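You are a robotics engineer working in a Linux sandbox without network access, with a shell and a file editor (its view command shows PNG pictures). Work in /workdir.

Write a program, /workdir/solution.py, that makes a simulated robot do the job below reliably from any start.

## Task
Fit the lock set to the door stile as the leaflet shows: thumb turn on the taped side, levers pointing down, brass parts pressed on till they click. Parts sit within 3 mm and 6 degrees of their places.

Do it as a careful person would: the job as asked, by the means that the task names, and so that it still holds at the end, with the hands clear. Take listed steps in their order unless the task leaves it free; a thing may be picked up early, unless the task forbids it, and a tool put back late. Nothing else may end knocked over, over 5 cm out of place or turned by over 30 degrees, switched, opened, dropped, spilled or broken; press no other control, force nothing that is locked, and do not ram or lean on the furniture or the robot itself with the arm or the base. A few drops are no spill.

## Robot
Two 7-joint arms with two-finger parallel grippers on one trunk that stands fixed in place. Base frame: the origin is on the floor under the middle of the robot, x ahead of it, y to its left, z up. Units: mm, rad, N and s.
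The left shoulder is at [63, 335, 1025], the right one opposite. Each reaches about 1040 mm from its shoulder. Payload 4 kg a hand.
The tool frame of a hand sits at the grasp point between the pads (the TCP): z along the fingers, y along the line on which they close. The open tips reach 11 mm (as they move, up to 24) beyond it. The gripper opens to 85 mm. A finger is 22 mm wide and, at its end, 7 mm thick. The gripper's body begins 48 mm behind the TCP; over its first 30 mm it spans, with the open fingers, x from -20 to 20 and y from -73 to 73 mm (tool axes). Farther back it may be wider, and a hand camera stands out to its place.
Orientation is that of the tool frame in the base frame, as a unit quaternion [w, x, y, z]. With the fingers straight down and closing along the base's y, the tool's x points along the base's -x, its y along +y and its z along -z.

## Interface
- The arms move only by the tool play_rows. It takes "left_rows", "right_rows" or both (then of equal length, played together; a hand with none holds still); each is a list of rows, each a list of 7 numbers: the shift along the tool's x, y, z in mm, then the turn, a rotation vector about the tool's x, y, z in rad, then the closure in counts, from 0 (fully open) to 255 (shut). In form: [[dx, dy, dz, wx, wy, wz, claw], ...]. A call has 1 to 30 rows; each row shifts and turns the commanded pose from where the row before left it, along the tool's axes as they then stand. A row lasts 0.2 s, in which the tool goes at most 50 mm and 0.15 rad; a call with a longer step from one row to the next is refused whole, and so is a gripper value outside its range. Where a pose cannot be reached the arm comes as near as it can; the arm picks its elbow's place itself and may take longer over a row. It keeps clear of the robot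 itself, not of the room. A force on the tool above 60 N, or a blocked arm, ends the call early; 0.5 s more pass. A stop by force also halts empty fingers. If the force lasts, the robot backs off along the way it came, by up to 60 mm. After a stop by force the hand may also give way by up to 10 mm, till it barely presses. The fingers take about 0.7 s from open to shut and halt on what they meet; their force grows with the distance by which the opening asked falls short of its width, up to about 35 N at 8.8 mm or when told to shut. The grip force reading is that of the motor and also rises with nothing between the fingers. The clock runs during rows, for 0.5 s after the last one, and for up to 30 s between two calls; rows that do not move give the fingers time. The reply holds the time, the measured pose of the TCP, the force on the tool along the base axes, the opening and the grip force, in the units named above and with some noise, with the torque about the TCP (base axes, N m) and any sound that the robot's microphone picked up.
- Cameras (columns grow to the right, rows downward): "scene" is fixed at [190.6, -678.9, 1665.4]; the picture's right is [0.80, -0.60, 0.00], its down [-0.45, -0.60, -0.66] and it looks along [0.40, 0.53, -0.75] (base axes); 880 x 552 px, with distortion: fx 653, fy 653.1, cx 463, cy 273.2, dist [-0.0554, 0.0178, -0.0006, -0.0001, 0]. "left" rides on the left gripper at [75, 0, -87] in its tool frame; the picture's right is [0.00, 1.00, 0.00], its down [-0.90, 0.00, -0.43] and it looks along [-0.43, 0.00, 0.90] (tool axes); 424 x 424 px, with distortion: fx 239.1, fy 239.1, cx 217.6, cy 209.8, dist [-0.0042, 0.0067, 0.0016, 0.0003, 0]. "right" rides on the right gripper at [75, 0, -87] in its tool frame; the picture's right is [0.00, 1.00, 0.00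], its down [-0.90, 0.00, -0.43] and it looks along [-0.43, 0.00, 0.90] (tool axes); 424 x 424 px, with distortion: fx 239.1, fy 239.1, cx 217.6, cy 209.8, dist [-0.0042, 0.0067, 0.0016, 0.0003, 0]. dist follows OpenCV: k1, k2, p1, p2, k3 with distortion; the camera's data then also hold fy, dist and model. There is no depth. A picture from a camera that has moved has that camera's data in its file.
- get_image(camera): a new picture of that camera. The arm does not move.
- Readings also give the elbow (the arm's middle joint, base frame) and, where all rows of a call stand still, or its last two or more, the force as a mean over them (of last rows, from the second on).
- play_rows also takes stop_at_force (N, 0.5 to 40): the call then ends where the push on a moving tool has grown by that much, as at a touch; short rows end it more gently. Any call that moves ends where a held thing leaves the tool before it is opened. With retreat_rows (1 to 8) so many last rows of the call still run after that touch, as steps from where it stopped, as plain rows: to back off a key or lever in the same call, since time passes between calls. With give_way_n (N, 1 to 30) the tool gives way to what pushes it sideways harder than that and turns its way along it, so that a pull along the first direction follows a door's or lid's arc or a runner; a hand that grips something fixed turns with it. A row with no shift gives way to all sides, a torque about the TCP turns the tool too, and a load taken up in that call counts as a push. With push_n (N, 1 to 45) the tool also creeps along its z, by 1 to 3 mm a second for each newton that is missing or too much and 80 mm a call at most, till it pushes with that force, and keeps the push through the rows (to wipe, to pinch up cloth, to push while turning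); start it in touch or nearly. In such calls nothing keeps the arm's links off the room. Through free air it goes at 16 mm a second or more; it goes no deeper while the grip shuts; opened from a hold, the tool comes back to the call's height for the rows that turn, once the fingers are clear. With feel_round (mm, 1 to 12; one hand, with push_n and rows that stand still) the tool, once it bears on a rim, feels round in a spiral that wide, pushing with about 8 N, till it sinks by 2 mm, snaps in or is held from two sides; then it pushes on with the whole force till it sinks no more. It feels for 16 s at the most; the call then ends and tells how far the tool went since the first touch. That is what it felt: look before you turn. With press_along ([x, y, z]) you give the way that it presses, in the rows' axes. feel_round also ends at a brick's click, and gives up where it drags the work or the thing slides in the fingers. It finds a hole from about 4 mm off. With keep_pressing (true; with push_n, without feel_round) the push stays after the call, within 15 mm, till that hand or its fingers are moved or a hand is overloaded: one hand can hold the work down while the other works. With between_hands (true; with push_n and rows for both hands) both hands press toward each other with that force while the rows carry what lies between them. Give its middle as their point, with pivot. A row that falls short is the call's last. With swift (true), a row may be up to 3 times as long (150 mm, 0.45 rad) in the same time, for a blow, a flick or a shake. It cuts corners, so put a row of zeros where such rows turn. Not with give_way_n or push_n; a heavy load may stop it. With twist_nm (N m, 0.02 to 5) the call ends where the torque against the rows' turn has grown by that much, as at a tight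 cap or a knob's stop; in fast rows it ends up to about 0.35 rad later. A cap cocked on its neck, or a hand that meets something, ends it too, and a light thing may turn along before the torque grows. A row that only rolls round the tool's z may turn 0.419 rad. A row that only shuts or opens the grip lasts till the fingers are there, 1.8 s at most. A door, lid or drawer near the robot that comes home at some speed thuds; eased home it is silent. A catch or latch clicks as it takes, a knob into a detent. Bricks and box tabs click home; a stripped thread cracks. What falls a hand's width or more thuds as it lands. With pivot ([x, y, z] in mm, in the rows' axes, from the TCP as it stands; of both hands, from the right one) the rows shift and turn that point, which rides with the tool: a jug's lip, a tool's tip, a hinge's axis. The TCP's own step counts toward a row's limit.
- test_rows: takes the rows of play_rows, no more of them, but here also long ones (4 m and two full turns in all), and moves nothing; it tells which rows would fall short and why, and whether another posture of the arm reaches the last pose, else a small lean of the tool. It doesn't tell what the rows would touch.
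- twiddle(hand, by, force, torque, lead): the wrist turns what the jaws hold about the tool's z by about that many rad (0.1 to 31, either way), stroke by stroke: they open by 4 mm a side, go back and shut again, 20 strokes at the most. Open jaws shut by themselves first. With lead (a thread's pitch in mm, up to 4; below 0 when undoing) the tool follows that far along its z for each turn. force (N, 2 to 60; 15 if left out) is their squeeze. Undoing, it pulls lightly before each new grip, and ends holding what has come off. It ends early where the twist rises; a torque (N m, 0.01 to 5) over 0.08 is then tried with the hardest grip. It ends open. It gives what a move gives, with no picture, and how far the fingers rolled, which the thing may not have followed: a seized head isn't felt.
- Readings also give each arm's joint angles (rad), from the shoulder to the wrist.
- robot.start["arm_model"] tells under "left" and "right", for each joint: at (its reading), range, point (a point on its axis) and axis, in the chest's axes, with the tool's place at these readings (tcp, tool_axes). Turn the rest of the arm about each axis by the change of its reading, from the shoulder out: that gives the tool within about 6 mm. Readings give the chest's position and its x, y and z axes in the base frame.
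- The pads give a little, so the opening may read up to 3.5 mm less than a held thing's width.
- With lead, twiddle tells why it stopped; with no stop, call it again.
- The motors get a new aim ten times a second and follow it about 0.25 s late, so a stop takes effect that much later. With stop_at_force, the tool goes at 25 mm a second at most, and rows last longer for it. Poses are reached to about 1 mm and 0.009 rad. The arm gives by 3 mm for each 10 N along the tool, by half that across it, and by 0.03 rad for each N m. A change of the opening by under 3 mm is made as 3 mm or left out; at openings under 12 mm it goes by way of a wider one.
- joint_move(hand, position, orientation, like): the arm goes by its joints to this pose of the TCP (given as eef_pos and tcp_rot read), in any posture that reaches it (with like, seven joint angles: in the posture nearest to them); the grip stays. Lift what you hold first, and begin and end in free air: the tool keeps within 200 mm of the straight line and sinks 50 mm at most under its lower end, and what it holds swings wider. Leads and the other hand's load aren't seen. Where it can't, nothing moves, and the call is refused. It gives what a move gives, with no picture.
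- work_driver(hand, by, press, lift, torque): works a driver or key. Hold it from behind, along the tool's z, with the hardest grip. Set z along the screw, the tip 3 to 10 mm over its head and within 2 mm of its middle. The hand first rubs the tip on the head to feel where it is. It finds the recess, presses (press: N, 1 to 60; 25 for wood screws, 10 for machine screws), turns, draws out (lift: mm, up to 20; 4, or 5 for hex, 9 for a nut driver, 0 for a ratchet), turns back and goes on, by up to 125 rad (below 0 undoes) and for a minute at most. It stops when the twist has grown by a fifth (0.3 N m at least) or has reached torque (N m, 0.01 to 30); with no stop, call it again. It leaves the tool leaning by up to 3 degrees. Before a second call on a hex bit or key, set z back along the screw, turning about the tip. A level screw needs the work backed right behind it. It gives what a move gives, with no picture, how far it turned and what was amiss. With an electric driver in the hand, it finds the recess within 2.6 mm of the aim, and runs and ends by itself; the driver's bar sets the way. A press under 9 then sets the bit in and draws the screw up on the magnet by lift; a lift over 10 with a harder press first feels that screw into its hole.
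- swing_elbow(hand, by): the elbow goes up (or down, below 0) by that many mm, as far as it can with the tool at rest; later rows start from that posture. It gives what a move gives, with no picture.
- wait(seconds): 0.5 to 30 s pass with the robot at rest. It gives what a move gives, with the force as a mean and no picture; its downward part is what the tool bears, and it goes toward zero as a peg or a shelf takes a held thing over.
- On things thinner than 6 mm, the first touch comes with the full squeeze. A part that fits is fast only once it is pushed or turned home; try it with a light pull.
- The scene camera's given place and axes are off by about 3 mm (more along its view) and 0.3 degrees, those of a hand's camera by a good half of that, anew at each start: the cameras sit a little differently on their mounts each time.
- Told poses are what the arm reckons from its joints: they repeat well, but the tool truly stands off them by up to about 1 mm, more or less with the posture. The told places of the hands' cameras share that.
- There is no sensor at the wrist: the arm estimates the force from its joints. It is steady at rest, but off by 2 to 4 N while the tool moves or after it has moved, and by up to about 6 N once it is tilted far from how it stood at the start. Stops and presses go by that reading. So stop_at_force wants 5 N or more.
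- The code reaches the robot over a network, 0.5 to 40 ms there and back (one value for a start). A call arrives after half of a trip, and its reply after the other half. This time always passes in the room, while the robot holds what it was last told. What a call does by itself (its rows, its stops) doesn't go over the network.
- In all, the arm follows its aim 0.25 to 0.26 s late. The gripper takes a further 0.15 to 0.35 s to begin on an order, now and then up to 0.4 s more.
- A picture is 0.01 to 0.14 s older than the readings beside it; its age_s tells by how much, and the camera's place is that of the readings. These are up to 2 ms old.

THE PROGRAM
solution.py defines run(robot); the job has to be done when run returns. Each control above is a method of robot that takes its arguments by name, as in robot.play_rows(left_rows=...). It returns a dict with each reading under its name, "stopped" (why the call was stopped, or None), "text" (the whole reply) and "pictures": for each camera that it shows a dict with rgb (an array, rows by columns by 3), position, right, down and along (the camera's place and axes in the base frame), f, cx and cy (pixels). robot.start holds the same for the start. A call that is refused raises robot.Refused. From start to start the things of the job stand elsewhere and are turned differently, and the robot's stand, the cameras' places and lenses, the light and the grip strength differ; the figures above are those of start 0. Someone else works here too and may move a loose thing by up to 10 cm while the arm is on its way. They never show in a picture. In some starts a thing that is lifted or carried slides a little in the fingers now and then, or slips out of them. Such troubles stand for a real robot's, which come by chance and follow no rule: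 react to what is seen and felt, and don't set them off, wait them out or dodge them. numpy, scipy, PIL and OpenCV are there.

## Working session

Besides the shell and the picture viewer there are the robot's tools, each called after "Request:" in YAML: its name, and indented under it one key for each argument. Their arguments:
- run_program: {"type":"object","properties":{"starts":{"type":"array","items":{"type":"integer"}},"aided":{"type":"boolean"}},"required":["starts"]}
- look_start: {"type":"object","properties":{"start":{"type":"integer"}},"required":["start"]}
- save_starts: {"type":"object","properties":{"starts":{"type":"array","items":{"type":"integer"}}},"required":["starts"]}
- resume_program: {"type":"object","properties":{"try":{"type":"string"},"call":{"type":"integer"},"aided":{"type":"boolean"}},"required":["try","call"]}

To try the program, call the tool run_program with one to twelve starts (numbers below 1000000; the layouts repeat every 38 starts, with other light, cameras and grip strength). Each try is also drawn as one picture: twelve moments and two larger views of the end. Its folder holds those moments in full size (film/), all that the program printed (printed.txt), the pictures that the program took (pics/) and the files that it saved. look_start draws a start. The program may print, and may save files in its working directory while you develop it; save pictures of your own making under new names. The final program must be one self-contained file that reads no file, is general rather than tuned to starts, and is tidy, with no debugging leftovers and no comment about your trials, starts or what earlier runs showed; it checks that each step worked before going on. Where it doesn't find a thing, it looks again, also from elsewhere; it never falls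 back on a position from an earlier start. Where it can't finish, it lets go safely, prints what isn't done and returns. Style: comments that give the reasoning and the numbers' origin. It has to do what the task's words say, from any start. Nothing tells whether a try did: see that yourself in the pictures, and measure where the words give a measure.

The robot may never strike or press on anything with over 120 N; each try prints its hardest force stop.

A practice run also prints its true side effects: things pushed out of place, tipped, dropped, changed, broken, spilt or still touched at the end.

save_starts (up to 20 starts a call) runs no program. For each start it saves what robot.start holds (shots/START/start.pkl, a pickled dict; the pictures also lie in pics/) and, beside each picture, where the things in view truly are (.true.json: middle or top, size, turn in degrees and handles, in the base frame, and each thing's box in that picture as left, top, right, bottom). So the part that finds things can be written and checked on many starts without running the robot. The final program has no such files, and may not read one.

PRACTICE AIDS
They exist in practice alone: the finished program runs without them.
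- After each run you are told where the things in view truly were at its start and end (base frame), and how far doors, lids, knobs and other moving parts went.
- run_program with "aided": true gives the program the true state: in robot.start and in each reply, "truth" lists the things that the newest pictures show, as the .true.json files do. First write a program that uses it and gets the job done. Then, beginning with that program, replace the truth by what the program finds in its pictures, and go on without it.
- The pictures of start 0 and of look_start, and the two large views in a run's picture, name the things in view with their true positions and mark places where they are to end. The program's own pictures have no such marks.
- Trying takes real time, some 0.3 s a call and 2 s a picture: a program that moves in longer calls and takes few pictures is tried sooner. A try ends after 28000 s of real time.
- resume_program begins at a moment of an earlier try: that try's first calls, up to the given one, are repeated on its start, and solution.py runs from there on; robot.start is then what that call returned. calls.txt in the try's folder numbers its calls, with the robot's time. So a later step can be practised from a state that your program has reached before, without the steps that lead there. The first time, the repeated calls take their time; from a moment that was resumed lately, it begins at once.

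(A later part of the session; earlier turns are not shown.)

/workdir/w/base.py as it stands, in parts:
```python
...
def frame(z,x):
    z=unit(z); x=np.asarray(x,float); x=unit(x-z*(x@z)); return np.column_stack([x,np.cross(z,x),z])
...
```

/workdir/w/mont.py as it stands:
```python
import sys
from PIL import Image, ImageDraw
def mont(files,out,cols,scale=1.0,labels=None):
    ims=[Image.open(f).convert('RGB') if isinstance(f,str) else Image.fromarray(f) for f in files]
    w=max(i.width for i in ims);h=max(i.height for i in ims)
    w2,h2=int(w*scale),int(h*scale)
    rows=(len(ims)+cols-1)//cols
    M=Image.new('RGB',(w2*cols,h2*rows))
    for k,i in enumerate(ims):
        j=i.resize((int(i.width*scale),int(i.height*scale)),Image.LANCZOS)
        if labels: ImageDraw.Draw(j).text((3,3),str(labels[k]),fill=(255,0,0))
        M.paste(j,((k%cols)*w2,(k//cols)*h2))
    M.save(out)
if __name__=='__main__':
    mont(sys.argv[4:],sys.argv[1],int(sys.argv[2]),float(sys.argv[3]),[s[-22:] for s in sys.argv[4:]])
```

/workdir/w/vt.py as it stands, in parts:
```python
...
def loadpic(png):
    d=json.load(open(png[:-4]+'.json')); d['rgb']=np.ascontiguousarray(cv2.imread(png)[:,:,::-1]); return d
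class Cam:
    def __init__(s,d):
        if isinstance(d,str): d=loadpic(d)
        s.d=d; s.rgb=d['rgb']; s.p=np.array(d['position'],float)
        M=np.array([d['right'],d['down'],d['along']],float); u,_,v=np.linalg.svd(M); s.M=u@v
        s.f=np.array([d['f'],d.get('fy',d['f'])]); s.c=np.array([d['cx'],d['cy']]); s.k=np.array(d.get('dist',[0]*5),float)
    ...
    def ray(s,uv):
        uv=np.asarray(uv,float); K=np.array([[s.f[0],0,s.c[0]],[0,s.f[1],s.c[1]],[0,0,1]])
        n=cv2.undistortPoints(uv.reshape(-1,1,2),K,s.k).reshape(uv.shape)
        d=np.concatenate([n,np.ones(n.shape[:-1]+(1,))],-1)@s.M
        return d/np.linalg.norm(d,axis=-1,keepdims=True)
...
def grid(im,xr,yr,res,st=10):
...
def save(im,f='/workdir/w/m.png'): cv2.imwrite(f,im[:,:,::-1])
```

View /workdir/w/m.png

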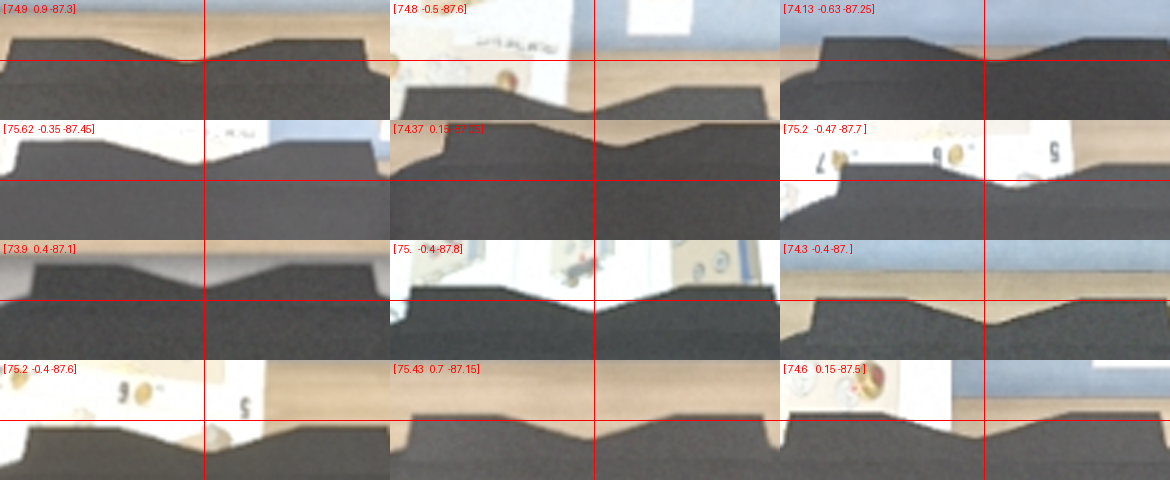

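```bash
mkdir -p /workdir/src; cd /workdir; cat > src/a_geom.py <<'E'
import cv2
import numpy as np
from scipy import ndimage
from scipy.spatial.transform import Rotation

# ---------------------------------------------------------------------------
# Geometry.  A pose is a 4 x 4 matrix; lengths are in mm, angles in rad.
# ---------------------------------------------------------------------------

X, Y, Z = np.eye(3)
DEG = np.pi / 180


def unit(v):
    v = np.asarray(v, float)
    return v / np.linalg.norm(v, axis=-1, keepdims=True)


def pose(at=(0, 0, 0), axes=None):
    T = np.eye(4)
    T[:3, 3] = at
    if axes is not None:
        T[:3, :3] = axes
    return T


def shift(x=0.0, y=0.0, z=0.0):
    return pose((x, y, z))


def turn(axis, angle=1.0):
    return pose(axes=Rotation.from_rotvec(np.asarray(axis, float) * angle).as_matrix())


def aim(at, z, x):
    """The pose at `at` whose z axis is `z` and whose x axis lies nearest to `x`."""
    z = unit(z)
    x = unit(x - z * np.dot(x, z))
    return pose(at, np.column_stack([x, np.cross(z, x), z]))


def inv(T):
    return pose(-T[:3, :3].T @ T[:3, 3], T[:3, :3].T)


def apply(T, points):
    return np.asarray(points, float) @ T[:3, :3].T + T[:3, 3]


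def rotvec(T):
    return Rotation.from_matrix(T[:3, :3]).as_rotvec()


def yaw_of(T):
    return np.arctan2(T[1, 0], T[0, 0])


def gap(A, B):
    """Distance and angle between two poses."""
    D = inv(A) @ B
    return np.linalg.norm(D[:3, 3]), np.linalg.norm(rotvec(D))


def blend(A, B, share):
    """The pose that lies `share` of the way from A to B."""
    T = A @ turn(rotvec(inv(A) @ B), share)
    T[:3, 3] += share * (B[:3, 3] - A[:3, 3])
    return T


E
cat > src/c_vision.py <<'E'
# ---------------------------------------------------------------------------
# Seeing.  Things are modelled as boxes, rods and lines drawn on them; a pose is
# measured by drawing the model's visible edges onto the edges in the pictures.
# ---------------------------------------------------------------------------

SKIN = 0.15  # solids are shrunk by this in sight tests, so that they don't hide their own edges


def line(a, b, step):
    """Points and tangents along a straight edge; its corners, which blur, are left out."""
    a, b = np.asarray(a, float), np.asarray(b, float)
    n = max(1, int(np.linalg.norm(b - a) / step))
    share = (np.arange(n) + 1.0) / (n + 1)
    return a + share[:, None] * (b - a), np.tile(unit(b - a), (n, 1))


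def circle(frame, radius, step):
    """Points and tangents round the z axis of `frame`."""
    t = np.linspace(0, 2 * np.pi, max(12, int(2 * np.pi * radius / step)), endpoint=False)
    out = np.column_stack([np.cos(t), np.sin(t), 0 * t])
    return apply(frame, radius * out), np.cross(Z, out) @ frame[:3, :3].T


def slab(origin, way, low, high):
    """The stretch of each ray origin + t * way that lies between two parallel planes."""
    way = np.where(np.abs(way) < 1e-9, 1e-9, way)
    a, b = (low - origin) / way, (high - origin) / way
    return np.minimum(a, b), np.maximum(a, b)


class Box:
    def __init__(self, xs, ys, zs, frame=None, drawn=True):
        self.low, self.high = np.sort(np.array([xs, ys, zs], float), axis=1).T
        self.frame = np.eye(4) if frame is None else frame
        self.drawn = drawn

    def edges(self, eye, step):
        corner = np.array([self.low, self.high])
        for i, j, k in ((0, 1, 2), (1, 2, 0), (2, 0, 1)):
            for m, n in ((0, 0), (0, 1), (1, 0), (1, 1)):
                ends = corner.copy()
                ends[:, j], ends[:, k] = corner[m, j], corner[n, k]
                yield line(*apply(self.frame, ends), step)

    def hides(self, eye, points, grow):
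        eye, points = apply(inv(self.frame), eye), apply(inv(self.frame), points)
        near, far = slab(eye, points - eye, self.low - grow, self.high + grow)
        return np.maximum(near.max(-1), 0) < np.minimum(far.min(-1), 1)


class Rod:
    """A cylinder from a to b; `rims` tells which of its ends (0, 1) are sharp edges."""

    def __init__(self, a, b, radius, rims=(0, 1), drawn=True):
        way = np.subtract(b, a, dtype=float)
        self.frame = aim(a, way, np.eye(3)[np.argmin(np.abs(way))])
        self.length, self.radius, self.rims, self.drawn = np.linalg.norm(way), radius, rims, drawn

    def edges(self, eye, step):
        for end in self.rims:
            yield circle(self.frame @ shift(z=end * self.length), self.radius, step)
        x, y, _ = apply(inv(self.frame), eye)
        if np.hypot(x, y) > self.radius:
            for side in (-1, 1):
                t = np.arctan2(y, x) + side * np.arccos(self.radius / np.hypot(x, y))
                foot = self.radius * np.array([np.cos(t), np.sin(t), 0])
                yield line(*apply(self.frame, [foot, foot + self.length * Z]), step)

    def hides(self, eye, points, grow):
        eye, points = apply(inv(self.frame), eye), apply(inv(self.frame), points)
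        way = points - eye
        a = np.maximum((way[..., :2] ** 2).sum(-1), 1e-9)
        b = way[..., :2] @ eye[:2]
        root = np.sqrt(np.maximum(b * b - a * (eye[:2] @ eye[:2] - (self.radius + grow) ** 2), 0))
        near, far = slab(eye[2], way[..., 2], -grow, self.length + grow)
        near, far = np.maximum(near, (-b - root) / a), np.minimum(far, (-b + root) / a)
        return np.maximum(near, 0) < np.minimum(far, 1)


class Mark:
    """Edges without a body: the rim of a hole, the border of a tape."""

    drawn = True

    def hides(self, eye, points, grow):
        return np.zeros(points.shape[:-1], bool)


class Ring(Mark):
    def __init__(self, at, axis, radius):
        self.frame, self.radius = aim(at, axis, np.eye(3)[np.argmin(np.abs(axis))]), radius

    def edges(self, eye, step):
        yield circle(self.frame, self.radius, step)


class Path(Mark):
    def __init__(self, *corners):
        self.corners = corners

    def edges(self, eye, step):
        for a, b in zip(self.corners, self.corners[1:]):
            yield line(a, b, step)


def window(xs, ys, z):
    """A level rectangle."""
    return Path(*[(xs[i], ys[j], z) for i, j in ((0, 0), (1, 0), (1, 1), (0, 1), (0, 0))])


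def hidden(model, T, eye, points, grow=-SKIN):
    """Which of the points the model at pose T hides from the eye."""
    eye, points = apply(inv(T), eye), apply(inv(T), points)
    return np.any([solid.hides(eye, points, grow) for solid in model], axis=0)


class View:
    """A picture, its camera's pose (x right, y down, z ahead) and what stands in its way."""

    def __init__(self, picture, frame=None, screens=()):
        told = aim(picture["position"], picture["along"], np.array(picture["right"], float))
        self.frame = told if frame is None else frame
        self.eye = self.frame[:3, 3]
        self.focal = np.array([picture["f"], picture.get("fy", picture["f"])])
        self.centre = np.array([picture["cx"], picture["cy"]])
        self.lens = np.array(picture.get("dist", np.zeros(5)), float)
        self.rgb = cv2.GaussianBlur(np.asarray(picture["rgb"], np.float32), (0, 0), 0.6)
        self.screens = list(screens)

    def project(self, points):
        """Pixels of base-frame points; what lies behind or far beside the camera lands outside."""
        q = apply(inv(self.frame), points)
        depth = np.maximum(q[..., 2], 1e-3)
        x, y = np.clip(q[..., 0] / depth, -2, 2), np.clip(q[..., 1] / depth, -2, 2)
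        k1, k2, p1, p2, k3 = self.lens
        r = x * x + y * y
        bulge = 1 + r * (k1 + r * (k2 + r * k3))
        u = x * bulge + 2 * p1 * x * y + p2 * (r + 2 * x * x)
        v = y * bulge + 2 * p2 * x * y + p1 * (r + 2 * y * y)
        return np.stack([u, v], -1) * self.focal + self.centre

    def colours(self, pixels):
        pixels = np.asarray(pixels, np.float32)
        return cv2.remap(self.rgb, pixels[..., 0], pixels[..., 1], cv2.INTER_LINEAR,
                         borderMode=cv2.BORDER_REPLICATE)

    def sees(self, points, screens=()):
        pixels = self.project(points)
        seen = np.all((pixels > 3) & (pixels < np.array(self.rgb.shape[1::-1]) - 4), axis=-1)
        for model, T in self.screens + list(screens):
            seen &= ~hidden(model, T, self.eye, points, grow=0.8)
        return seen


class Trace:
    """A model's visible edge points in one view, with the picture's contrast across each."""

    PITCH = 0.5  # px between the samples across an edge

    def __init__(self, view, model, T, reach, screens=(), spacing=3.0):
        eye = apply(inv(T), view.eye)
        step = spacing * np.linalg.norm(eye) / view.focal[0]
        drawn = [edge for solid in model if solid.drawn for edge in solid.edges(eye, step)]
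        points = apply(T, np.vstack([edge[0] for edge in drawn]))
        tangents = np.vstack([edge[1] for edge in drawn]) @ T[:3, :3].T
        keep = view.sees(points, screens) & ~hidden(model, T, view.eye, points)
        # An edge seen nearly end on has no direction in the picture.
        keep &= np.abs((unit(points - view.eye) * tangents).sum(1)) < 0.97
        points, tangents = points[keep], tangents[keep]
        self.view, self.local, self.count = view, apply(inv(T), points), len(points)
        if not self.count:
            return
        self.pixels = view.project(points)
        along = unit(view.project(points + 0.1 * tangents) - self.pixels)
        self.normals = along[:, ::-1] * (1, -1)
        across = np.arange(-reach - 1, reach + 1.01, self.PITCH)
        rows = self.pixels[:, None] + across[:, None] * self.normals[:, None]
        profile = np.mean([view.colours(rows + k * along[:, None]) for k in (-1, 0, 1)], axis=0)
        # Contrast: the change of colour per pixel as a share of the brightness round the edge.
        level = profile.mean((1, 2))[:, None] + 30
        contrast = np.linalg.norm(profile[:, 2:] - profile[:, :-2], axis=2) / level
        before, here, after = contrast[:, :-2], contrast[:, 1:-1], contrast[:, 2:]
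        peak = (here >= before) & (here > after)
        self.contrast = np.where(peak, here, 0)
        bend = np.where(peak, before - 2 * here + after, -1)
        self.offsets = across[2:-2] + self.PITCH * np.where(peak, (before - after) / (2 * bend), 0)

    def match(self, T, width):
        """Per point: px to the best edge within about `width`, a weight, and px per mm of shift."""
        points = apply(T, self.local)
        pixels = self.view.project(points)
        misses = self.offsets - ((pixels - self.pixels) * self.normals).sum(1)[:, None]
        # A contrast of 0.1 is a clear edge, 0.03 is about the grain of a dim picture.
        merit = self.contrast ** 2 / (self.contrast ** 2 + 0.1 ** 2) * np.exp(-0.5 * (misses / width) ** 2)
        best = np.arange(self.count), merit.argmax(1)
        slopes = [((self.view.project(points + 0.1 * e) - pixels) * self.normals).sum(1) / 0.1 for e in (X, Y, Z)]
        return misses[best], merit[best], np.column_stack(slopes)


def fit(model, T, views, slack, reach=6.0, screens=()):
    """Refine the pose T of a model on the views.

    `slack` holds how far the pose may be off, along and about its own axes (mm, degrees), and
    `reach` how far (px) from the drawn edges the real ones are sought.  Returns the pose and the
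    share of the model's visible outline that lies on an edge.
    """
    start, stiffness = T, 1 / np.maximum(np.multiply(slack, [1, 1, 1, DEG, DEG, DEG]), 1e-6) ** 2
    widths = [w for w in (12.0, 8.0, 5.0, 3.0, 2.0, 1.3) if w < reach] + [0.8, 0.6]
    for width in widths:
        traces = [Trace(view, model, T, np.ceil(2 * width + 1), screens) for view in views]
        traces = [trace for trace in traces if trace.count]
        if sum(trace.count for trace in traces) < 12:
            return start, 0.0
        for _ in range(4):
            off = inv(start) @ T
            H, g = np.diag(stiffness), -stiffness * np.r_[off[:3, 3], rotvec(off)]
            for trace in traces:
                miss, weight, slopes = trace.match(T, width)
                slopes = slopes @ T[:3, :3]
                J = np.hstack([slopes, np.cross(trace.local, slopes)])
                # Neighbouring points share their errors, so each counts as if 1.5 widths unsure.
                weight = weight / (1.5 * width) ** 2
                H, g = H + J.T @ (weight[:, None] * J), g + J.T @ (weight * miss)
            step = np.linalg.solve(H, g)
            T = T @ shift(*step[:3]) @ turn(step[3:])
    return T, float(np.concatenate([trace.match(T, 0.8)[1] for trace in traces]).mean())


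E
cat > w/dev.py <<'E'
import sys,glob,json,pickle,os
sys.path.insert(0,'/workdir/w')
for _f in sorted(glob.glob('/workdir/src/[a-y]_*.py')): exec(compile(open(_f).read(),_f,'exec'))
from mont import mont
from vt import loadpic,save,grid
def qpose(p,q): return pose(p,Rotation.from_quat([q[1],q[2],q[3],q[0]]).as_matrix())
def overlay(view,items,S=3,crop=None,gamma=1.0,screens=()):
    im=cv2.resize(np.clip(view.rgb,0,255),None,fx=S,fy=S,interpolation=cv2.INTER_CUBIC)
    im=(255*(np.clip(im,0,255)/255)**gamma).astype(np.uint8); allp=[]
    for model,T in items:
        tr=Trace(view,model,T,3,screens)
        if not tr.count: continue
        m,w,_=tr.match(T,0.8); allp.append(tr.pixels)
        for u,ww in zip(tr.pixels,w):
            cv2.circle(im,tuple(np.round(((u+.5)*S-.5)*16).astype(int)),14,(0,255,0) if ww>0.4 else (255,0,0),-1,cv2.LINE_AA,4)
    if crop is not None and allp:
        p=np.vstack(allp); lo=np.maximum(p.min(0)-crop,0)*S; hi=(p.max(0)+crop)*S
        im=im[int(lo[1]):int(hi[1]),int(lo[0]):int(hi[0])]
    return np.ascontiguousarray(im)
def fitshape(build,p0,obs,slack,iters=(4,3,2,1.3,1,0.8,0.8),psig=3.0):
    """obs: list of [T,[views]]; fits shape params shared and poses"""
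    p=np.array(p0,float); starts=[o[0].copy() for o in obs]
    st=1/np.maximum(np.multiply(slack,[1,1,1,DEG,DEG,DEG]),1e-6)**2
    for w in iters:
      for rep in range(2):
        n=len(p); H=np.eye(n)/psig**2; g=(np.array(p0)-p)/psig**2; blocks=[]
        for o,s0 in zip(obs,starts):
            T=o[0]; off=inv(s0)@T
            A=np.diag(st); b=-st*np.r_[off[:3,3],rotvec(off)]; C=np.zeros((6,n))
            for v in o[1]:
                tr=Trace(v,build(p),T,np.ceil(2*w+1))
                if not tr.count: continue
                miss,wt,sl=tr.match(T,w); sl=sl@T[:3,:3]; J=np.hstack([sl,np.cross(tr.local,sl)]); wt=wt/(1.5*w)**2
                eye=apply(inv(T),v.eye); step=3.0*np.linalg.norm(eye)/v.focal[0]
                P0=np.vstack([e[0] for s in build(p) if s.drawn for e in s.edges(eye,step)])
                from scipy.spatial import cKDTree
                idx=cKDTree(P0).query(tr.local)[1]; Jp=np.zeros((tr.count,n))
                for k in range(n):
                    for eps in (1e-4,-1e-4):
                        q=p.copy(); q[k]+=eps
                        P1=np.vstack([e[0] for s in build(q) if s.drawn for e in s.edges(eye,step)])
                        if len(P1)==len(P0): Jp[:,k]=(((P1-P0)[idx]/eps)*sl).sum(1); break
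                A+=J.T@(wt[:,None]*J); b+=J.T@(wt*miss); C+=J.T@(wt[:,None]*Jp); H+=Jp.T@(wt[:,None]*Jp); g+=Jp.T@(wt*miss)
            Ai=np.linalg.inv(A); H-=C.T@Ai@C; g-=C.T@Ai@b; blocks.append((Ai,b,C))
        dp=np.linalg.solve(H,g); p+=dp
        for o,(Ai,b,C) in zip(obs,blocks):
            s=Ai@(b-C@dp); o[0]=o[0]@shift(*s[:3])@turn(s[3:])
    return p,np.sqrt(np.diag(np.linalg.inv(H)))
np.set_printoptions(precision=2,suppress=True,linewidth=160)
E
cat > w/cal1.py <<'E'
from dev import *
ms=[];pics=[]
for s in range(38):
  d=pickle.load(open(f'/workdir/shots/{s}/start.pkl','rb'))
  for h in('left','right'):
    T=qpose(d[h+'_eef_pos'],d[h+'_tcp_rot']); M=inv(T)@View(d['pictures'][h]).frame; ms.append(M); pics.append(d['pictures'][h])
P=np.array([m[:3,3] for m in ms]); print(P.mean(0),P.std(0))
a=np.array([np.arctan2(-m[0,2],m[2,2]) for m in ms]); print(a.mean()/DEG,a.std()/DEG)
MOUNT=aim([P[:,0].mean(),0,P[:,2].mean()],[-np.sin(a.mean()),0,np.cos(a.mean())],Y)
def build(p):
    yi,xf,yo,zb,zt,px,py,pn,nx,yj,xn,lx=p
    m=[]
    for s in(-1,1):
        m+=[Path((-xf,s*yi,5),(-xf,s*yi,zb+1)),Path((7,s*yi,zt),(-6,s*yi,zt)),Path((xn,s*yo,zb+1),(xn,s*yo,6)),
            Path((xn,s*yj,zb+1),(xn,s*yj,6)),Path((xn,s*yo,zb),(xn,s*yj,zb)),
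            Path((px,s*(py-0.3),-48),(px,s*(pn+.3),-48)),Path((px,s*pn,-48),(px,s*0.3,-48-nx)),Path((px,s*py,-48),(px,s*py,-51.5)),
            Path((19.5,s*lx,-38.5),(19.5,s*(lx-12),-38.5-13.7))][:-1]
    return m
p0=[42.7,11,49.5,-26.5,11,11.5,14.5,7.5,2.0,43.7,11,30]
if __name__=='__main__':
  obs=[]
  for pic in pics:
    v=View(pic,MOUNT); T,sc=fit(build(p0),np.eye(4),[v],[1.5,1.5,1.5,.2,.2,.2],reach=13); obs.append([T,[v],sc])
  print(np.array([o[2] for o in obs]))
  mont([overlay(o[1][0],[(build(p0),o[0])],2,10,0.6) for o in obs[:6]],'/workdir/w/m.png',2)
E
cd w; python3 cal1.py
```

```text
[ 75.03   0.02 -87.42] [0.57 0.54 0.24]
25.476093313069942 0.06773679849327044
[0.66 0.61 0.67 0.67 0.68 0.66 0.71 0.67 0.66 0.68 0.7  0.64 0.7  0.67 0.65 0.68 0.64 0.69 0.66 0.67 0.69 0.72 0.65 0.66 0.66 0.67 0.68 0.69 0.71 0.66 0.67
 0.66 0.67 0.7  0.66 0.64 0.67 0.66 0.66 0.68 0.71 0.66 0.68 0.68 0.56 0.65 0.66 0.72 0.7  0.71 0.59 0.69 0.67 0.71 0.7  0.65 0.7  0.66 0.7  0.66 0.7  0.67
 0.59 0.69 0.69 0.69 0.67 0.65 0.68 0.72 0.7  0.72 0.69 0.66 0.68 0.71]
```

View /workdir/w/m.png

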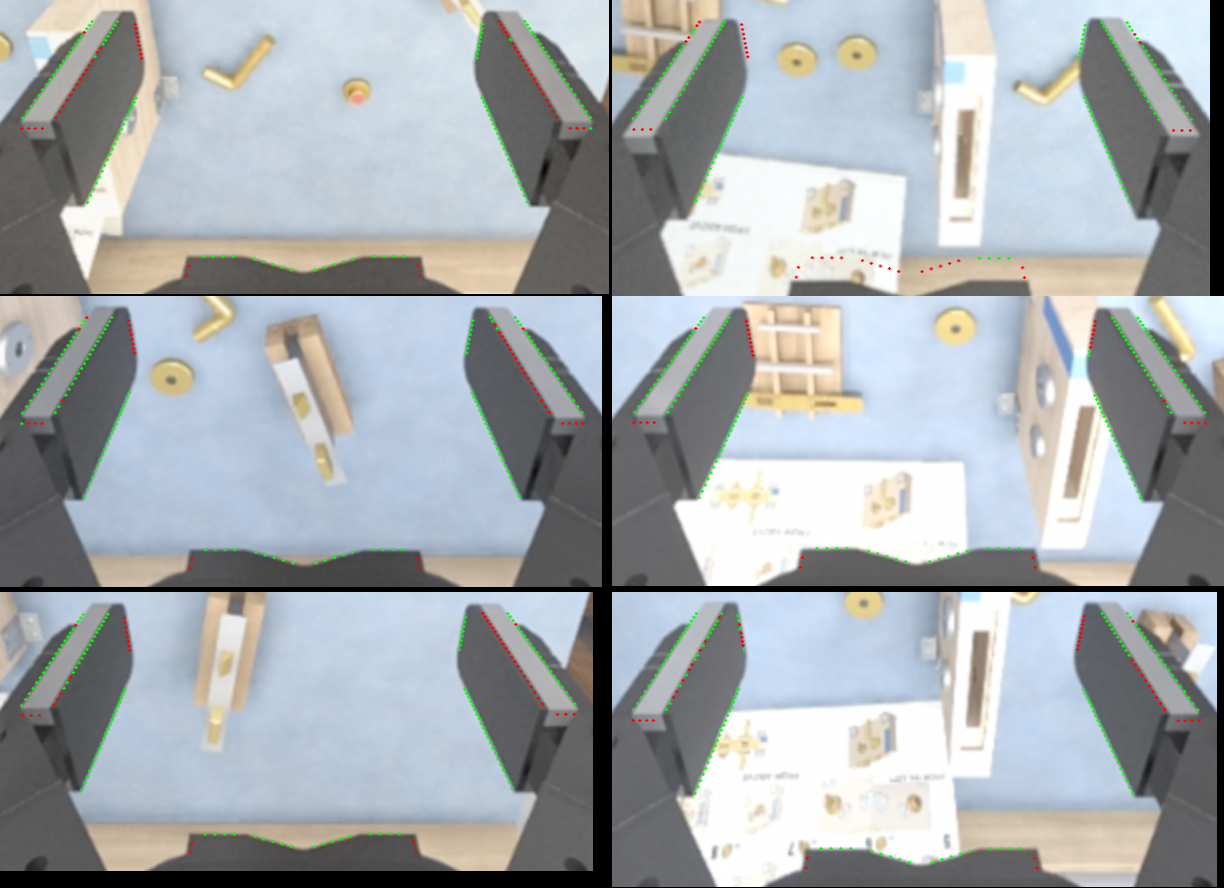

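```bash
cd /workdir; python3 - <<'E'
s=open('src/c_vision.py').read()
s=s.replace('''class Trace:
    """A model's visible edge points in one view, with the picture's contrast across each."""

    PITCH = 0.5  # px between the samples across an edge

    def __init__(self, view, model, T, reach, screens=(), spacing=3.0):
        eye = apply(inv(T), view.eye)
        step = spacing * np.linalg.norm(eye) / view.focal[0]
        drawn = [edge for solid in model if solid.drawn for edge in solid.edges(eye, step)]
        points = apply(T, np.vstack([edge[0] for edge in drawn]))
        tangents = np.vstack([edge[1] for edge in drawn]) @ T[:3, :3].T
        keep = view.sees(points, screens) & ~hidden(model, T, view.eye, points)
        # An edge seen nearly end on has no direction in the picture.
        keep &= np.abs((unit(points - view.eye) * tangents).sum(1)) < 0.97
        points, tangents = points[keep], tangents[keep]
''','''def outline(view, model, T, screens=(), spacing=3.0):
    """Points (about `spacing` px apart) and tangents on the edges of a model that a view shows."""
    eye = apply(inv(T), view.eye)
    step = spacing * np.linalg.norm(eye) / view.focal[0]
    drawn = [edge for solid in model if solid.drawn for edge in solid.edges(eye, step)]
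    points = apply(T, np.vstack([edge[0] for edge in drawn]))
    tangents = np.vstack([edge[1] for edge in drawn]) @ T[:3, :3].T
    keep = view.sees(points, screens) & ~hidden(model, T, view.eye, points)
    # An edge seen nearly end on has no direction in the picture.
    keep &= np.abs((unit(points - view.eye) * tangents).sum(1)) < 0.97
    return points[keep], tangents[keep]


def clearness(contrast):
    """0 to 1.  A contrast of 0.1 is a plain edge, 0.03 is about the grain of a dim picture."""
    return contrast ** 2 / (contrast ** 2 + 0.1 ** 2)


def scan(model, T, views, changes, screens=()):
    """Of the poses T @ change, the one whose outline lies best on the edges in the views."""
    changes, total = np.array(changes), np.zeros(len(changes))
    for view in views:
        points, tangents = outline(view, model, T, screens, spacing=4.0)
        if not len(points):
            continue
        moved = T @ changes @ inv(T)
        for first in range(0, len(moved), 500):
            R, t = moved[first:first + 500, :3, :3], moved[first:first + 500, None, :3, 3]
            at = points @ R.transpose(0, 2, 1) + t
            pixels = view.project(at)
            along = unit(view.project(at + 0.1 * tangents @ R.transpose(0, 2, 1)) - pixels + 1e-9)
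            across = along[..., ::-1] * (1, -1)
            a, b = view.colours(pixels + across), view.colours(pixels - across)
            contrast = np.linalg.norm(a - b, axis=-1) / ((a + b).mean(-1) + 60)
            total[first:first + 500] += clearness(contrast).sum(1)
    return T @ changes[total.argmax()]


def spread(x=0.0, y=0.0, z=0.0, step=1.0, turns=(np.eye(4),)):
    """Changes for `scan`: a grid of shifts up to x, y, z either way, each with all the turns."""
    xs, ys, zs = [step * np.arange(-round(r / step), round(r / step) + 1) for r in (x, y, z)]
    changes = np.tile(np.array(turns)[:, None], (1, len(xs) * len(ys) * len(zs), 1, 1))
    changes[..., :3, 3] += np.stack(np.meshgrid(xs, ys, zs), -1).reshape(-1, 3)
    return changes.reshape(-1, 4, 4)


class Trace:
    """A model's visible edge points in one view, with the picture's contrast across each."""

    PITCH = 0.5  # px between the samples across an edge

    def __init__(self, view, model, T, reach, screens=()):
        points, tangents = outline(view, model, T, screens)
''')
s=s.replace('''        # A contrast of 0.1 is a clear edge, 0.03 is about the grain of a dim picture.
        merit = self.contrast ** 2 / (self.contrast ** 2 + 0.1 ** 2) * np.exp(-0.5 * (misses / width) ** 2)''','''        merit = clearness(self.contrast) * np.exp(-0.5 * (misses / width) ** 2)''')
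open('src/c_vision.py','w').write(s)
E
cat > w/cal2.py <<'E'
from cal1 import *
from vt import Cam
# initial end points from the enlarged picture of start 0, left
pic=loadpic('/workdir/runs/004_start0/pics/035_left.png'); v=View(pic,MOUNT)
T,sc=fit(build(p0),np.eye(4),[v],[1.5,1.5,1.5,.2,.2,.2],reach=13); print(T[:3,3],sc)
F=inv(T)@MOUNT; c=Cam(pic); c.p=F[:3,3]; c.M=F[:3,:3].T
def bp(u,w,ax,val):
    d=c.ray((np.array([u,w])+.5)/4-.5+[0,230]); return c.p+d*(val-c.p[ax])/d[ax]
segs=[(bp(522,214,1,-42.7),bp(417,438,1,-42.7)),(bp(515,72,1,-42.7),bp(529,150,1,-42.7)),
      (bp(452,60,0,11),bp(505,60,0,11)),
      (bp(478,68,0,11),bp(350,272,0,11)),(bp(408,108,0,11),bp(292,272,0,11)),(bp(292,282,0,11),bp(342,282,0,11)),
      (bp(368,478,0,17.5),bp(448,680,0,17.5)),
      (bp(622,551,2,-48),bp(728,551,2,-48)),(bp(742,553,0,11),bp(842,581,0,11)),(bp(614,558,0,11),bp(606,592,0,11))]
segs=np.array(segs)
dirs=np.array([[unit(np.cross(b-a,q-MOUNT[:3,3])) for q in (a,b)] for a,b in segs])
def build2(p):
    S=segs+dirs*np.reshape(p,(-1,2,1))
    return [Path(*(s*m)) for s in S for m in ([1,1,1],[1,-1,1])]
p=np.zeros(2*len(segs)); obs=[]
for pic in pics:
    v=View(pic,MOUNT); T=scan(build2(p),np.eye(4),[v],spread(4,4,3,0.5))
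    T,sc=fit(build2(p),T,[v],[1,1,1,.15,.15,.15],reach=2.5); obs.append([T,[v],sc])
print(np.array([o[2] for o in obs]))
for it in range(2):
    p,sd=fitshape(build2,p,obs,[1,1,1,.15,.15,.15],iters=(1.3,0.8),psig=1)
    D=np.array([np.r_[o[0][:3,3],rotvec(o[0])/DEG] for o in obs]); print(p,'\n',D.mean(0),D.std(0))
m=D.mean(0); m[[1,3,5]]=0
Tm=shift(*m[:3])@turn(m[3:]*DEG)
S=apply(Tm,segs+dirs*np.reshape(p,(-1,2,1))); print(np.round(S,2).tolist())
model=[Path(*(s*m)) for s in S for m in ([1,1,1],[1,-1,1])]
D=[];TT=[]
for pic,M in zip(pics,ms):
    v=View(pic,MOUNT); T=scan(model,np.eye(4),[v],spread(4,4,3,0.5)); T,sc=fit(model,T,[v],[1,1,1,.2,.2,.2],reach=2.5)
    E=inv(MOUNT)@inv(T)@MOUNT; Et=inv(MOUNT)@M; D.append(np.r_[E[:3,3],rotvec(E)/DEG,Et[:3,3],rotvec(Et)/DEG,sc]); TT.append((v,T))
D=np.array(D); print(D[:6],'\n',D.mean(0),'\n',D.std(0), D[:,-1].min()); print([round(np.corrcoef(D[:,i],D[:,i+6])[0,1],2) for i in range(6)])
mont([overlay(v,[(model,T)],2,10,0.6) for v,T in TT[:2]],'/workdir/w/m.png',2)
E
cd w; time python3 cal2.py
```

```text
[ 75.03   0.02 -87.42] [0.57 0.54 0.24]
25.476093313069942 0.06773679849327044
[ 0.54 -1.5  -1.12] 0.6555700654716639
[0.94 0.91 0.94 0.93 0.95 0.93 0.9  0.92 0.93 0.92 0.9  0.93 0.92 0.93 0.94 0.91 0.92 0.92 0.94 0.92 0.89 0.89 0.93 0.92 0.95 0.94 0.93 0.91 0.92 0.93 0.95
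 0.93 0.94 0.9  0.94 0.93 0.9  0.87 0.94 0.93 0.91 0.92 0.94 0.94 0.57 0.91 0.93 0.85 0.88 0.89 0.92 0.93 0.94 0.9  0.92 0.92 0.91 0.93 0.85 0.93 0.91 0.93
 0.68 0.91 0.93 0.87 0.92 0.93 0.9  0.9  0.89 0.87 0.93 0.92 0.92 0.91]
[-0.03  0.1  -0.07  0.06  0.26  0.03  0.25 -0.05 -0.02 -0.1   0.05  0.07 -0.01 -0.04  0.05  0.06 -0.02 -0.06 -0.01 -0.01] 
 [ 0.07  0.07 -0.94  0.06 -0.04  0.04] [1.33 1.12 1.85 0.1  0.05 0.08]
[-0.03  0.1  -0.07  0.06  0.26  0.03  0.25 -0.05 -0.02 -0.1   0.05  0.06 -0.01 -0.04  0.05  0.06 -0.03 -0.07 -0.01 -0.01] 
 [ 0.07  0.07 -0.93  0.06 -0.04  0.05] [1.33 1.12 1.85 0.1  0.07 0.08]
[[[-10.84, -42.72, 5.92], [-10.71, -42.61, -24.88]], [[6.69, -42.76, 11.64], [-5.17, -42.65, 11.4]], [[11.28, -48.15, 7.95], [11.09, -41.88, 7.81]], [[10.92, -44.25, 6.15], [11.11, -44.11, -24.97]], [[11.08, -49.31, -1.5], [11.14, -49.21, -24.96]], [[11.12, -48.52, -26.05], [11.13, -44.2, -26.05]], [[17.6, -30.02, -48.12], [17.6, -20.65, -59.07]], [[11.56, -14.64, -48.88], [11.55, -7.81, -48.87]], [[11.09, -6.95, -48.82], [11.07, -0.44, -50.57]], [[11.1, -15.17, -49.1], [11.1, -15.17, -51.14]]]
[[ 1.4   0.32  0.56 -0.01  0.03 -0.05  0.9   0.06  0.16  0.14 -0.04 -0.05  0.96]
 [ 0.93 -3.16  1.3   0.05  0.01  0.13 -0.5   0.28 -0.07  0.07 -0.06 -0.02  0.95]
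 [-1.15 -0.35 -0.63  0.01  0.06 -0.1  -0.63  0.74  0.54 -0.    0.07  0.03  0.97]
 [ 0.75  1.93  0.79 -0.06  0.01 -0.05 -0.35 -0.53 -0.29 -0.09  0.14 -0.05  0.95]
 [-2.17  2.   -1.66  0.    0.02 -0.09  0.15  0.43  0.61  0.03 -0.1  -0.07  0.97]
 [-2.82 -0.59  0.03 -0.1   0.08  0.   -0.47 -0.04 -0.33  0.05 -0.08 -0.01  0.96]] 
 [-0.2  -0.05  0.1  -0.    0.07 -0.01  0.02  0.   -0.   -0.   -0.   -0.01  0.95] 
 [1.09 1.03 2.1  0.06 0.08 0.08 0.54 0.52 0.34 0.07 0.07 0.05 0.02] 0.8952881377375873
[np.float64(0.07), np.float64(-0.19), np.float64(-0.09), np.float64(-0.05), np.float64(-0.03), np.float64(-0.06)]
real	0m18.694s
user	0m17.576s
sys	0m1.320s
```

View /workdir/w/m.png

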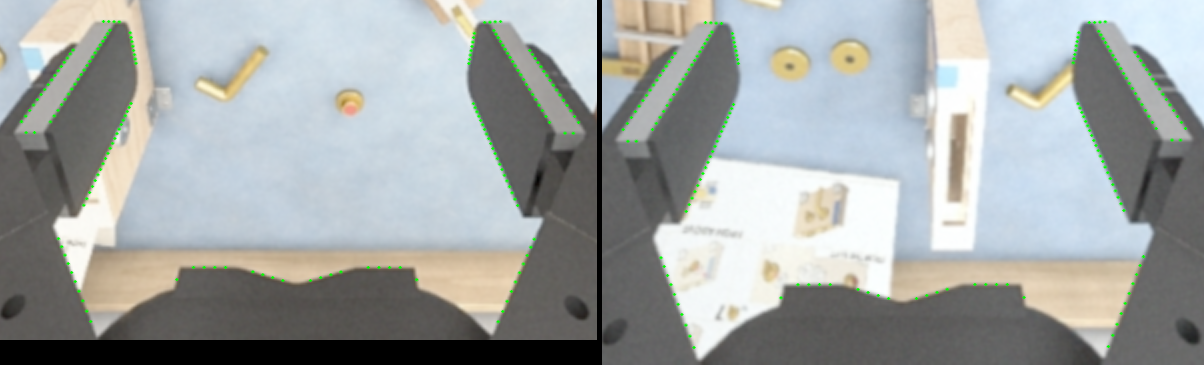

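```bash
cd /workdir; cat > src/d_models.py <<'E'
# The hand camera in the tool frame, as specified; the real one sits 1 to 2 mm off.
MOUNT = aim((75.0, 0.0, -87.4), (-0.4301, 0.0, 0.9028), Y)

# Edges of one open finger and of the palm (tool frame), measured in the hand cameras' pictures.
HAND_EDGES = [
    [(-10.84, 42.72, 5.92), (-10.71, 42.61, -24.88)], [(6.69, 42.76, 11.64), (-5.17, 42.65, 11.40)],
    [(11.28, 48.15, 7.95), (11.09, 41.88, 7.81)], [(10.92, 44.25, 6.15), (11.11, 44.11, -24.97)],
    [(11.08, 49.31, -1.50), (11.14, 49.21, -24.96)], [(11.12, 48.52, -26.05), (11.13, 44.20, -26.05)],
    [(17.60, 30.02, -48.12), (17.60, 20.65, -59.07)], [(11.56, 14.64, -48.88), (11.55, 7.81, -48.87)],
    [(11.09, 6.95, -48.82), (11.07, 0.44, -50.57)], [(11.10, 15.17, -49.10), (11.10, 15.17, -51.14)]]
OPEN_HAND = [Path(*np.multiply(edge, (1, side, 1))) for edge in HAND_EDGES for side in (1, -1)]


def tip_reach(width):
    """How far the finger tips stand beyond the TCP: they swing on 57 mm links, from 11 to 24 mm."""
    return np.sqrt(57.15 ** 2 - (width / 2 - 4.9) ** 2) - 32.3


def hand_shape(width):
    """What the gripper hides from its own camera at an opening."""
    half, tip = width / 2, tip_reach(width)
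    parts = [Box((-12, 12), (-16, 16), (-90, -48)), Box((-15, 15), (-40, 40), (-90, -53))]
    for side in (1, -1):
        knuckle = np.array([0, side * (half + 7.8), tip - 44])
        link = aim(knuckle, (0, side * 12.7, -77) - knuckle, X)
        parts += [Box((-11, 11), (side * half, side * (half + 7)), (tip - 38, tip)),
                  Box((-8, 8), (side * (half + 6), side * (half + 14)), (tip - 38, tip - 5)),
                  Box((-18, 18), (-7, 7), (-7, 57), link),
                  Box((-14, 14), (side * (half + 10), side * 75), (-90, tip - 36))]
    return parts


E
cat >> w/dev.py <<'E'
def calib(pic):
    v=View(pic,MOUNT); T=scan(OPEN_HAND,np.eye(4),[v],spread(4,4,6,0.5)); T,sc=fit(OPEN_HAND,T,[v],[1.5,1.5,2,.15,.15,.15],reach=2.5)
    return inv(T)@MOUNT,sc
class Run:
    def __init__(s,name):
        s.dir=glob.glob(f'/workdir/runs/{name}*')[0]; s.fix={}; s.mount={}; s.told={}
        st=int(s.dir.split('start')[-1])
        f=f'/workdir/shots/{st}/start.pkl'
        d=pickle.load(open(f,'rb'))
        for h in('left','right'):
            s.told[h]=inv(qpose(d[h+'_eef_pos'],d[h+'_tcp_rot']))@View(d['pictures'][h]).frame
            s.mount[h],sc=calib(d['pictures'][h])
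    def files(s,h): return sorted(glob.glob(f'{s.dir}/pics/*_{h}.png'))
    def view(s,n,h,width=85):
        pic=loadpic(f'{s.dir}/pics/{n:03d}_{h}.png' if isinstance(n,int) else n)
        if h=='scene': return View(pic)
        tool=View(pic).frame@inv(s.told[h]); v=View(pic,tool@s.mount[h],[(hand_shape(width),tool)]); v.tool=tool
        return v
def ortho(v,T,xr,yr,res):
    xs=np.arange(xr[0],xr[1],res); ys=np.arange(yr[0],yr[1],res)
    P=apply(T,np.stack([*np.meshgrid(xs,ys),np.zeros((len(ys),len(xs)))],-1))
    uv=v.project(P).astype(np.float32)
    return grid(np.clip(cv2.remap(v.rgb,uv[...,0],uv[...,1],cv2.INTER_CUBIC),0,255).astype(np.uint8),xr,yr,res)
E
cat > w/st1.py <<'E'
from dev import *
r4=Run('004'); r5=Run('005')
V=[r5.view(n,'right') for n in (23,25,27,29,32,34,39,41,43)]+[r4.view(29,'right')]
def build(p):
    L,W,H,rl,rw,rd,m0,m1,mw,b1,b2,bz,bh,r1,r2,h1,h2,t0,t1,ty,tz=p
    m=[Box((-L,L),(-W,W),(-H,0)),window((-rl,rl),(-rw,rw),0),window((m0,m1),(-mw,mw),-rd),
       Path((t0,-W,-tz),(t0,-W,0),(t0,-ty,0),(t1,-ty,0),(t1,-W,0),(t1,-W,-tz),(t0,-W,-tz))]
    for s in(-1,1):
        for b,r,h in((b1,r1,h1),(b2,r2,h2)):
            m+=[Rod((b,s*W,-bz),(b,s*(W+bh),-bz),r,rims=(1,)),Ring((b,s*(W+bh),-bz),Y,h)]
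    return m
p0=[130,22,180,90.5,12.5,7,-64,62,8,-48,30,60,7,22,17,6.5,5,-124,-99,5,106]
T=shift(678,-102,920); T,sc=fit(build(p0),T,V,[5,5,5,1,1,1]); print(T[:3,3],rotvec(T)/DEG,sc)
obs=[[T,V]]
p,sd=fitshape(build,p0,obs,[5,5,5,1,1,1],iters=(5,4,3,2,1.3,0.8))
T=obs[0][0]; print(T[:3,3],rotvec(T)/DEG)
print(dict(zip('L,W,H,rl,rw,rd,m0,m1,mw,b1,b2,bz,bh,r1,r2,h1,h2,t0,t1,ty,tz'.split(','),np.round(p,2).tolist())))
for v in V+[r5.view(54,'left')]:
    T2,sc=fit(build(p),T,[v],[2,2,2,.3,.3,.3],reach=4); print((inv(T)@T2)[:3,3],rotvec(inv(T)@T2)/DEG,round(sc,2))
mont([overlay(v,[(build(p),T)],2,10) for v in (V[3],V[6])],'/workdir/w/m.png',2)
E
cd w; time python3 st1.py
```

```text
[671.14 -99.81 919.71] [-0.01  0.07 -0.07] 0.5639863642199067
[670.59 -99.81 919.74] [ 0.   -0.03 -0.08]
{'L': 130.07, 'W': 22.05, 'H': 180.35, 'rl': 90.84, 'rw': 12.45, 'rd': 7.0, 'm0': -64.0, 'm1': 62.0, 'mw': 8.0, 'b1': -38.64, 'b2': 30.98, 'bz': 56.89, 'bh': 6.83, 'r1': 21.47, 'r2': 13.0, 'h1': 6.88, 'h2': 10.02, 't0': -123.64, 't1': -97.81, 'ty': 4.11, 'tz': 104.61}
[-0.61 -0.13  0.71] [ 0.05 -0.11  0.  ] 0.64
[-0.42  0.11  0.01] [0.   0.04 0.09] 0.68
[-0.29  0.08  0.41] [ 0.03 -0.05  0.06] 0.68
[-0.18 -0.21 -0.11] [-0.29  0.06  0.04] 0.76
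[-0.15  0.02 -0.35] [0.01 0.09 0.11] 0.52
[-0.25  0.05 -0.42] [-0.07  0.06  0.05] 0.63
[0.41 0.01 0.04] [ 0.02  0.09 -0.24] 0.68
[ 0.23  0.11 -0.1 ] [-0.37  0.03 -0.2 ] 0.7
[0.22 0.25 0.02] [-0.12 -0.01 -0.18] 0.67
[-0.51 -0.38  0.34] [-0.11 -0.05  0.05] 0.74
[-0.07  0.59  0.07] [-0.23  0.15  0.07] 0.65
real	0m6.040s
user	0m6.151s
sys	0m0.084s
```

View /workdir/w/m.png

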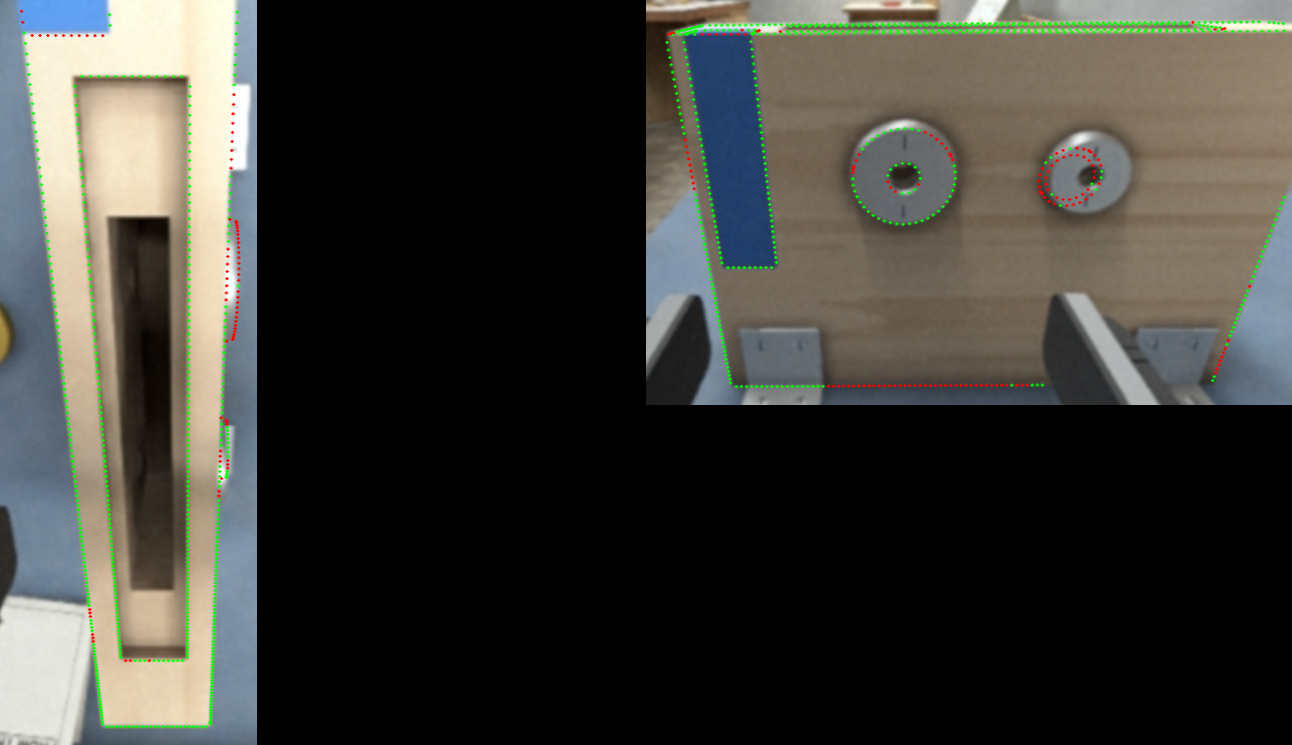

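```bash
cd /workdir; cat > w/st1.py <<'E'
from dev import *
r4=Run('004'); r5=Run('005'); r6=Run('006')
V=[r5.view(n,'right') for n in (23,25,27,29,32,34,39,41,43)]+[r4.view(29,'right'),r5.view(54,'left')]
def show(names,p): print(dict(zip(names.split(','),np.round(p,2).tolist())))
def build(p):
    L,W,H,rl,rw,rd,m0,m1,mw,b1,b2,bz,bh,r1,r2,h1,h2,t0,t1,ty,tz=p
    m=[Box((-L,L),(-W,W),(-H,-rd),drawn=False),window((-L,L),(-W,W),0),window((-rl,rl),(-rw,rw),0),window((m0,m1),(-mw,mw),-rd),
       Path((t0,-W,-tz),(t0,-W,0),(t0,-ty,0),(t1,-ty,0),(t1,-W,0),(t1,-W,-tz),(t0,-W,-tz))]
    for s in(-1,1):
        m+=[Box((-L,L),(s*W,s*rw),(-rd-1,0),drawn=False),Box((s*L,s*rl),(-W,W),(-rd-1,0),drawn=False)]
        m+=[Path((e*L,s*W,0),(e*L,s*W,-H)) for e in(-1,1)]
        for b,r,h in((b1,r1,h1),(b2,r2,h2)):
            m+=[Rod((b,s*W,-bz),(b,s*(W+bh),-bz),r,rims=(1,)),Ring((b,s*(W+bh),-bz),Y,h)]
    return m
p0=[130,22,180,90.8,12.5,7,-62,62,8,-39,39,57,7,21.5,16.5,6.5,5,-124,-98,4,105]
obs=[[shift(670.6,-99.8,919.8),[v]] for v in V]
p,sd=fitshape(build,p0,obs,[.4,.4,.4,.1,.1,.1],iters=(3,2,1.3,0.8))
show('L,W,H,rl,rw,rd,m0,m1,mw,b1,b2,bz,bh,r1,r2,h1,h2,t0,t1,ty,tz',p)
ims=[]
v=r4.view(32,'left'); T=shift(538,296,838)@turn(Z,36*DEG); ims.append(ortho(v,T,(-100,100),(-25,25),0.2))
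v=r5.view(47,'left'); ims.append(ortho(v,T,(-100,100),(-25,25),0.2))
v=r4.view(18,'right'); T=shift(694,-467,763)@turn(Z,81*DEG); ims.append(ortho(v,T,(-100,100),(-18,18),0.2))
v=r4.view(23,'right'); T=shift(542,-317,749.5)@turn(Z,162*DEG); ims.append(ortho(v,T,(-100,100),(-40,40),0.2))
save(np.vstack(ims))
E
cd w; time python3 st1.py
```

```text
{'L': 130.07, 'W': 22.08, 'H': 180.0, 'rl': 90.58, 'rw': 12.46, 'rd': 5.95, 'm0': -62.52, 'm1': 62.15, 'mw': 7.83, 'b1': -39.03, 'b2': 38.99, 'bz': 56.96, 'bh': 6.9, 'r1': 21.42, 'r2': 16.45, 'h1': 6.8, 'h2': 4.88, 't0': -124.0, 't1': -98.07, 'ty': 4.02, 'tz': 104.74}
real	0m4.179s
user	0m4.233s
sys	0m0.152s
```

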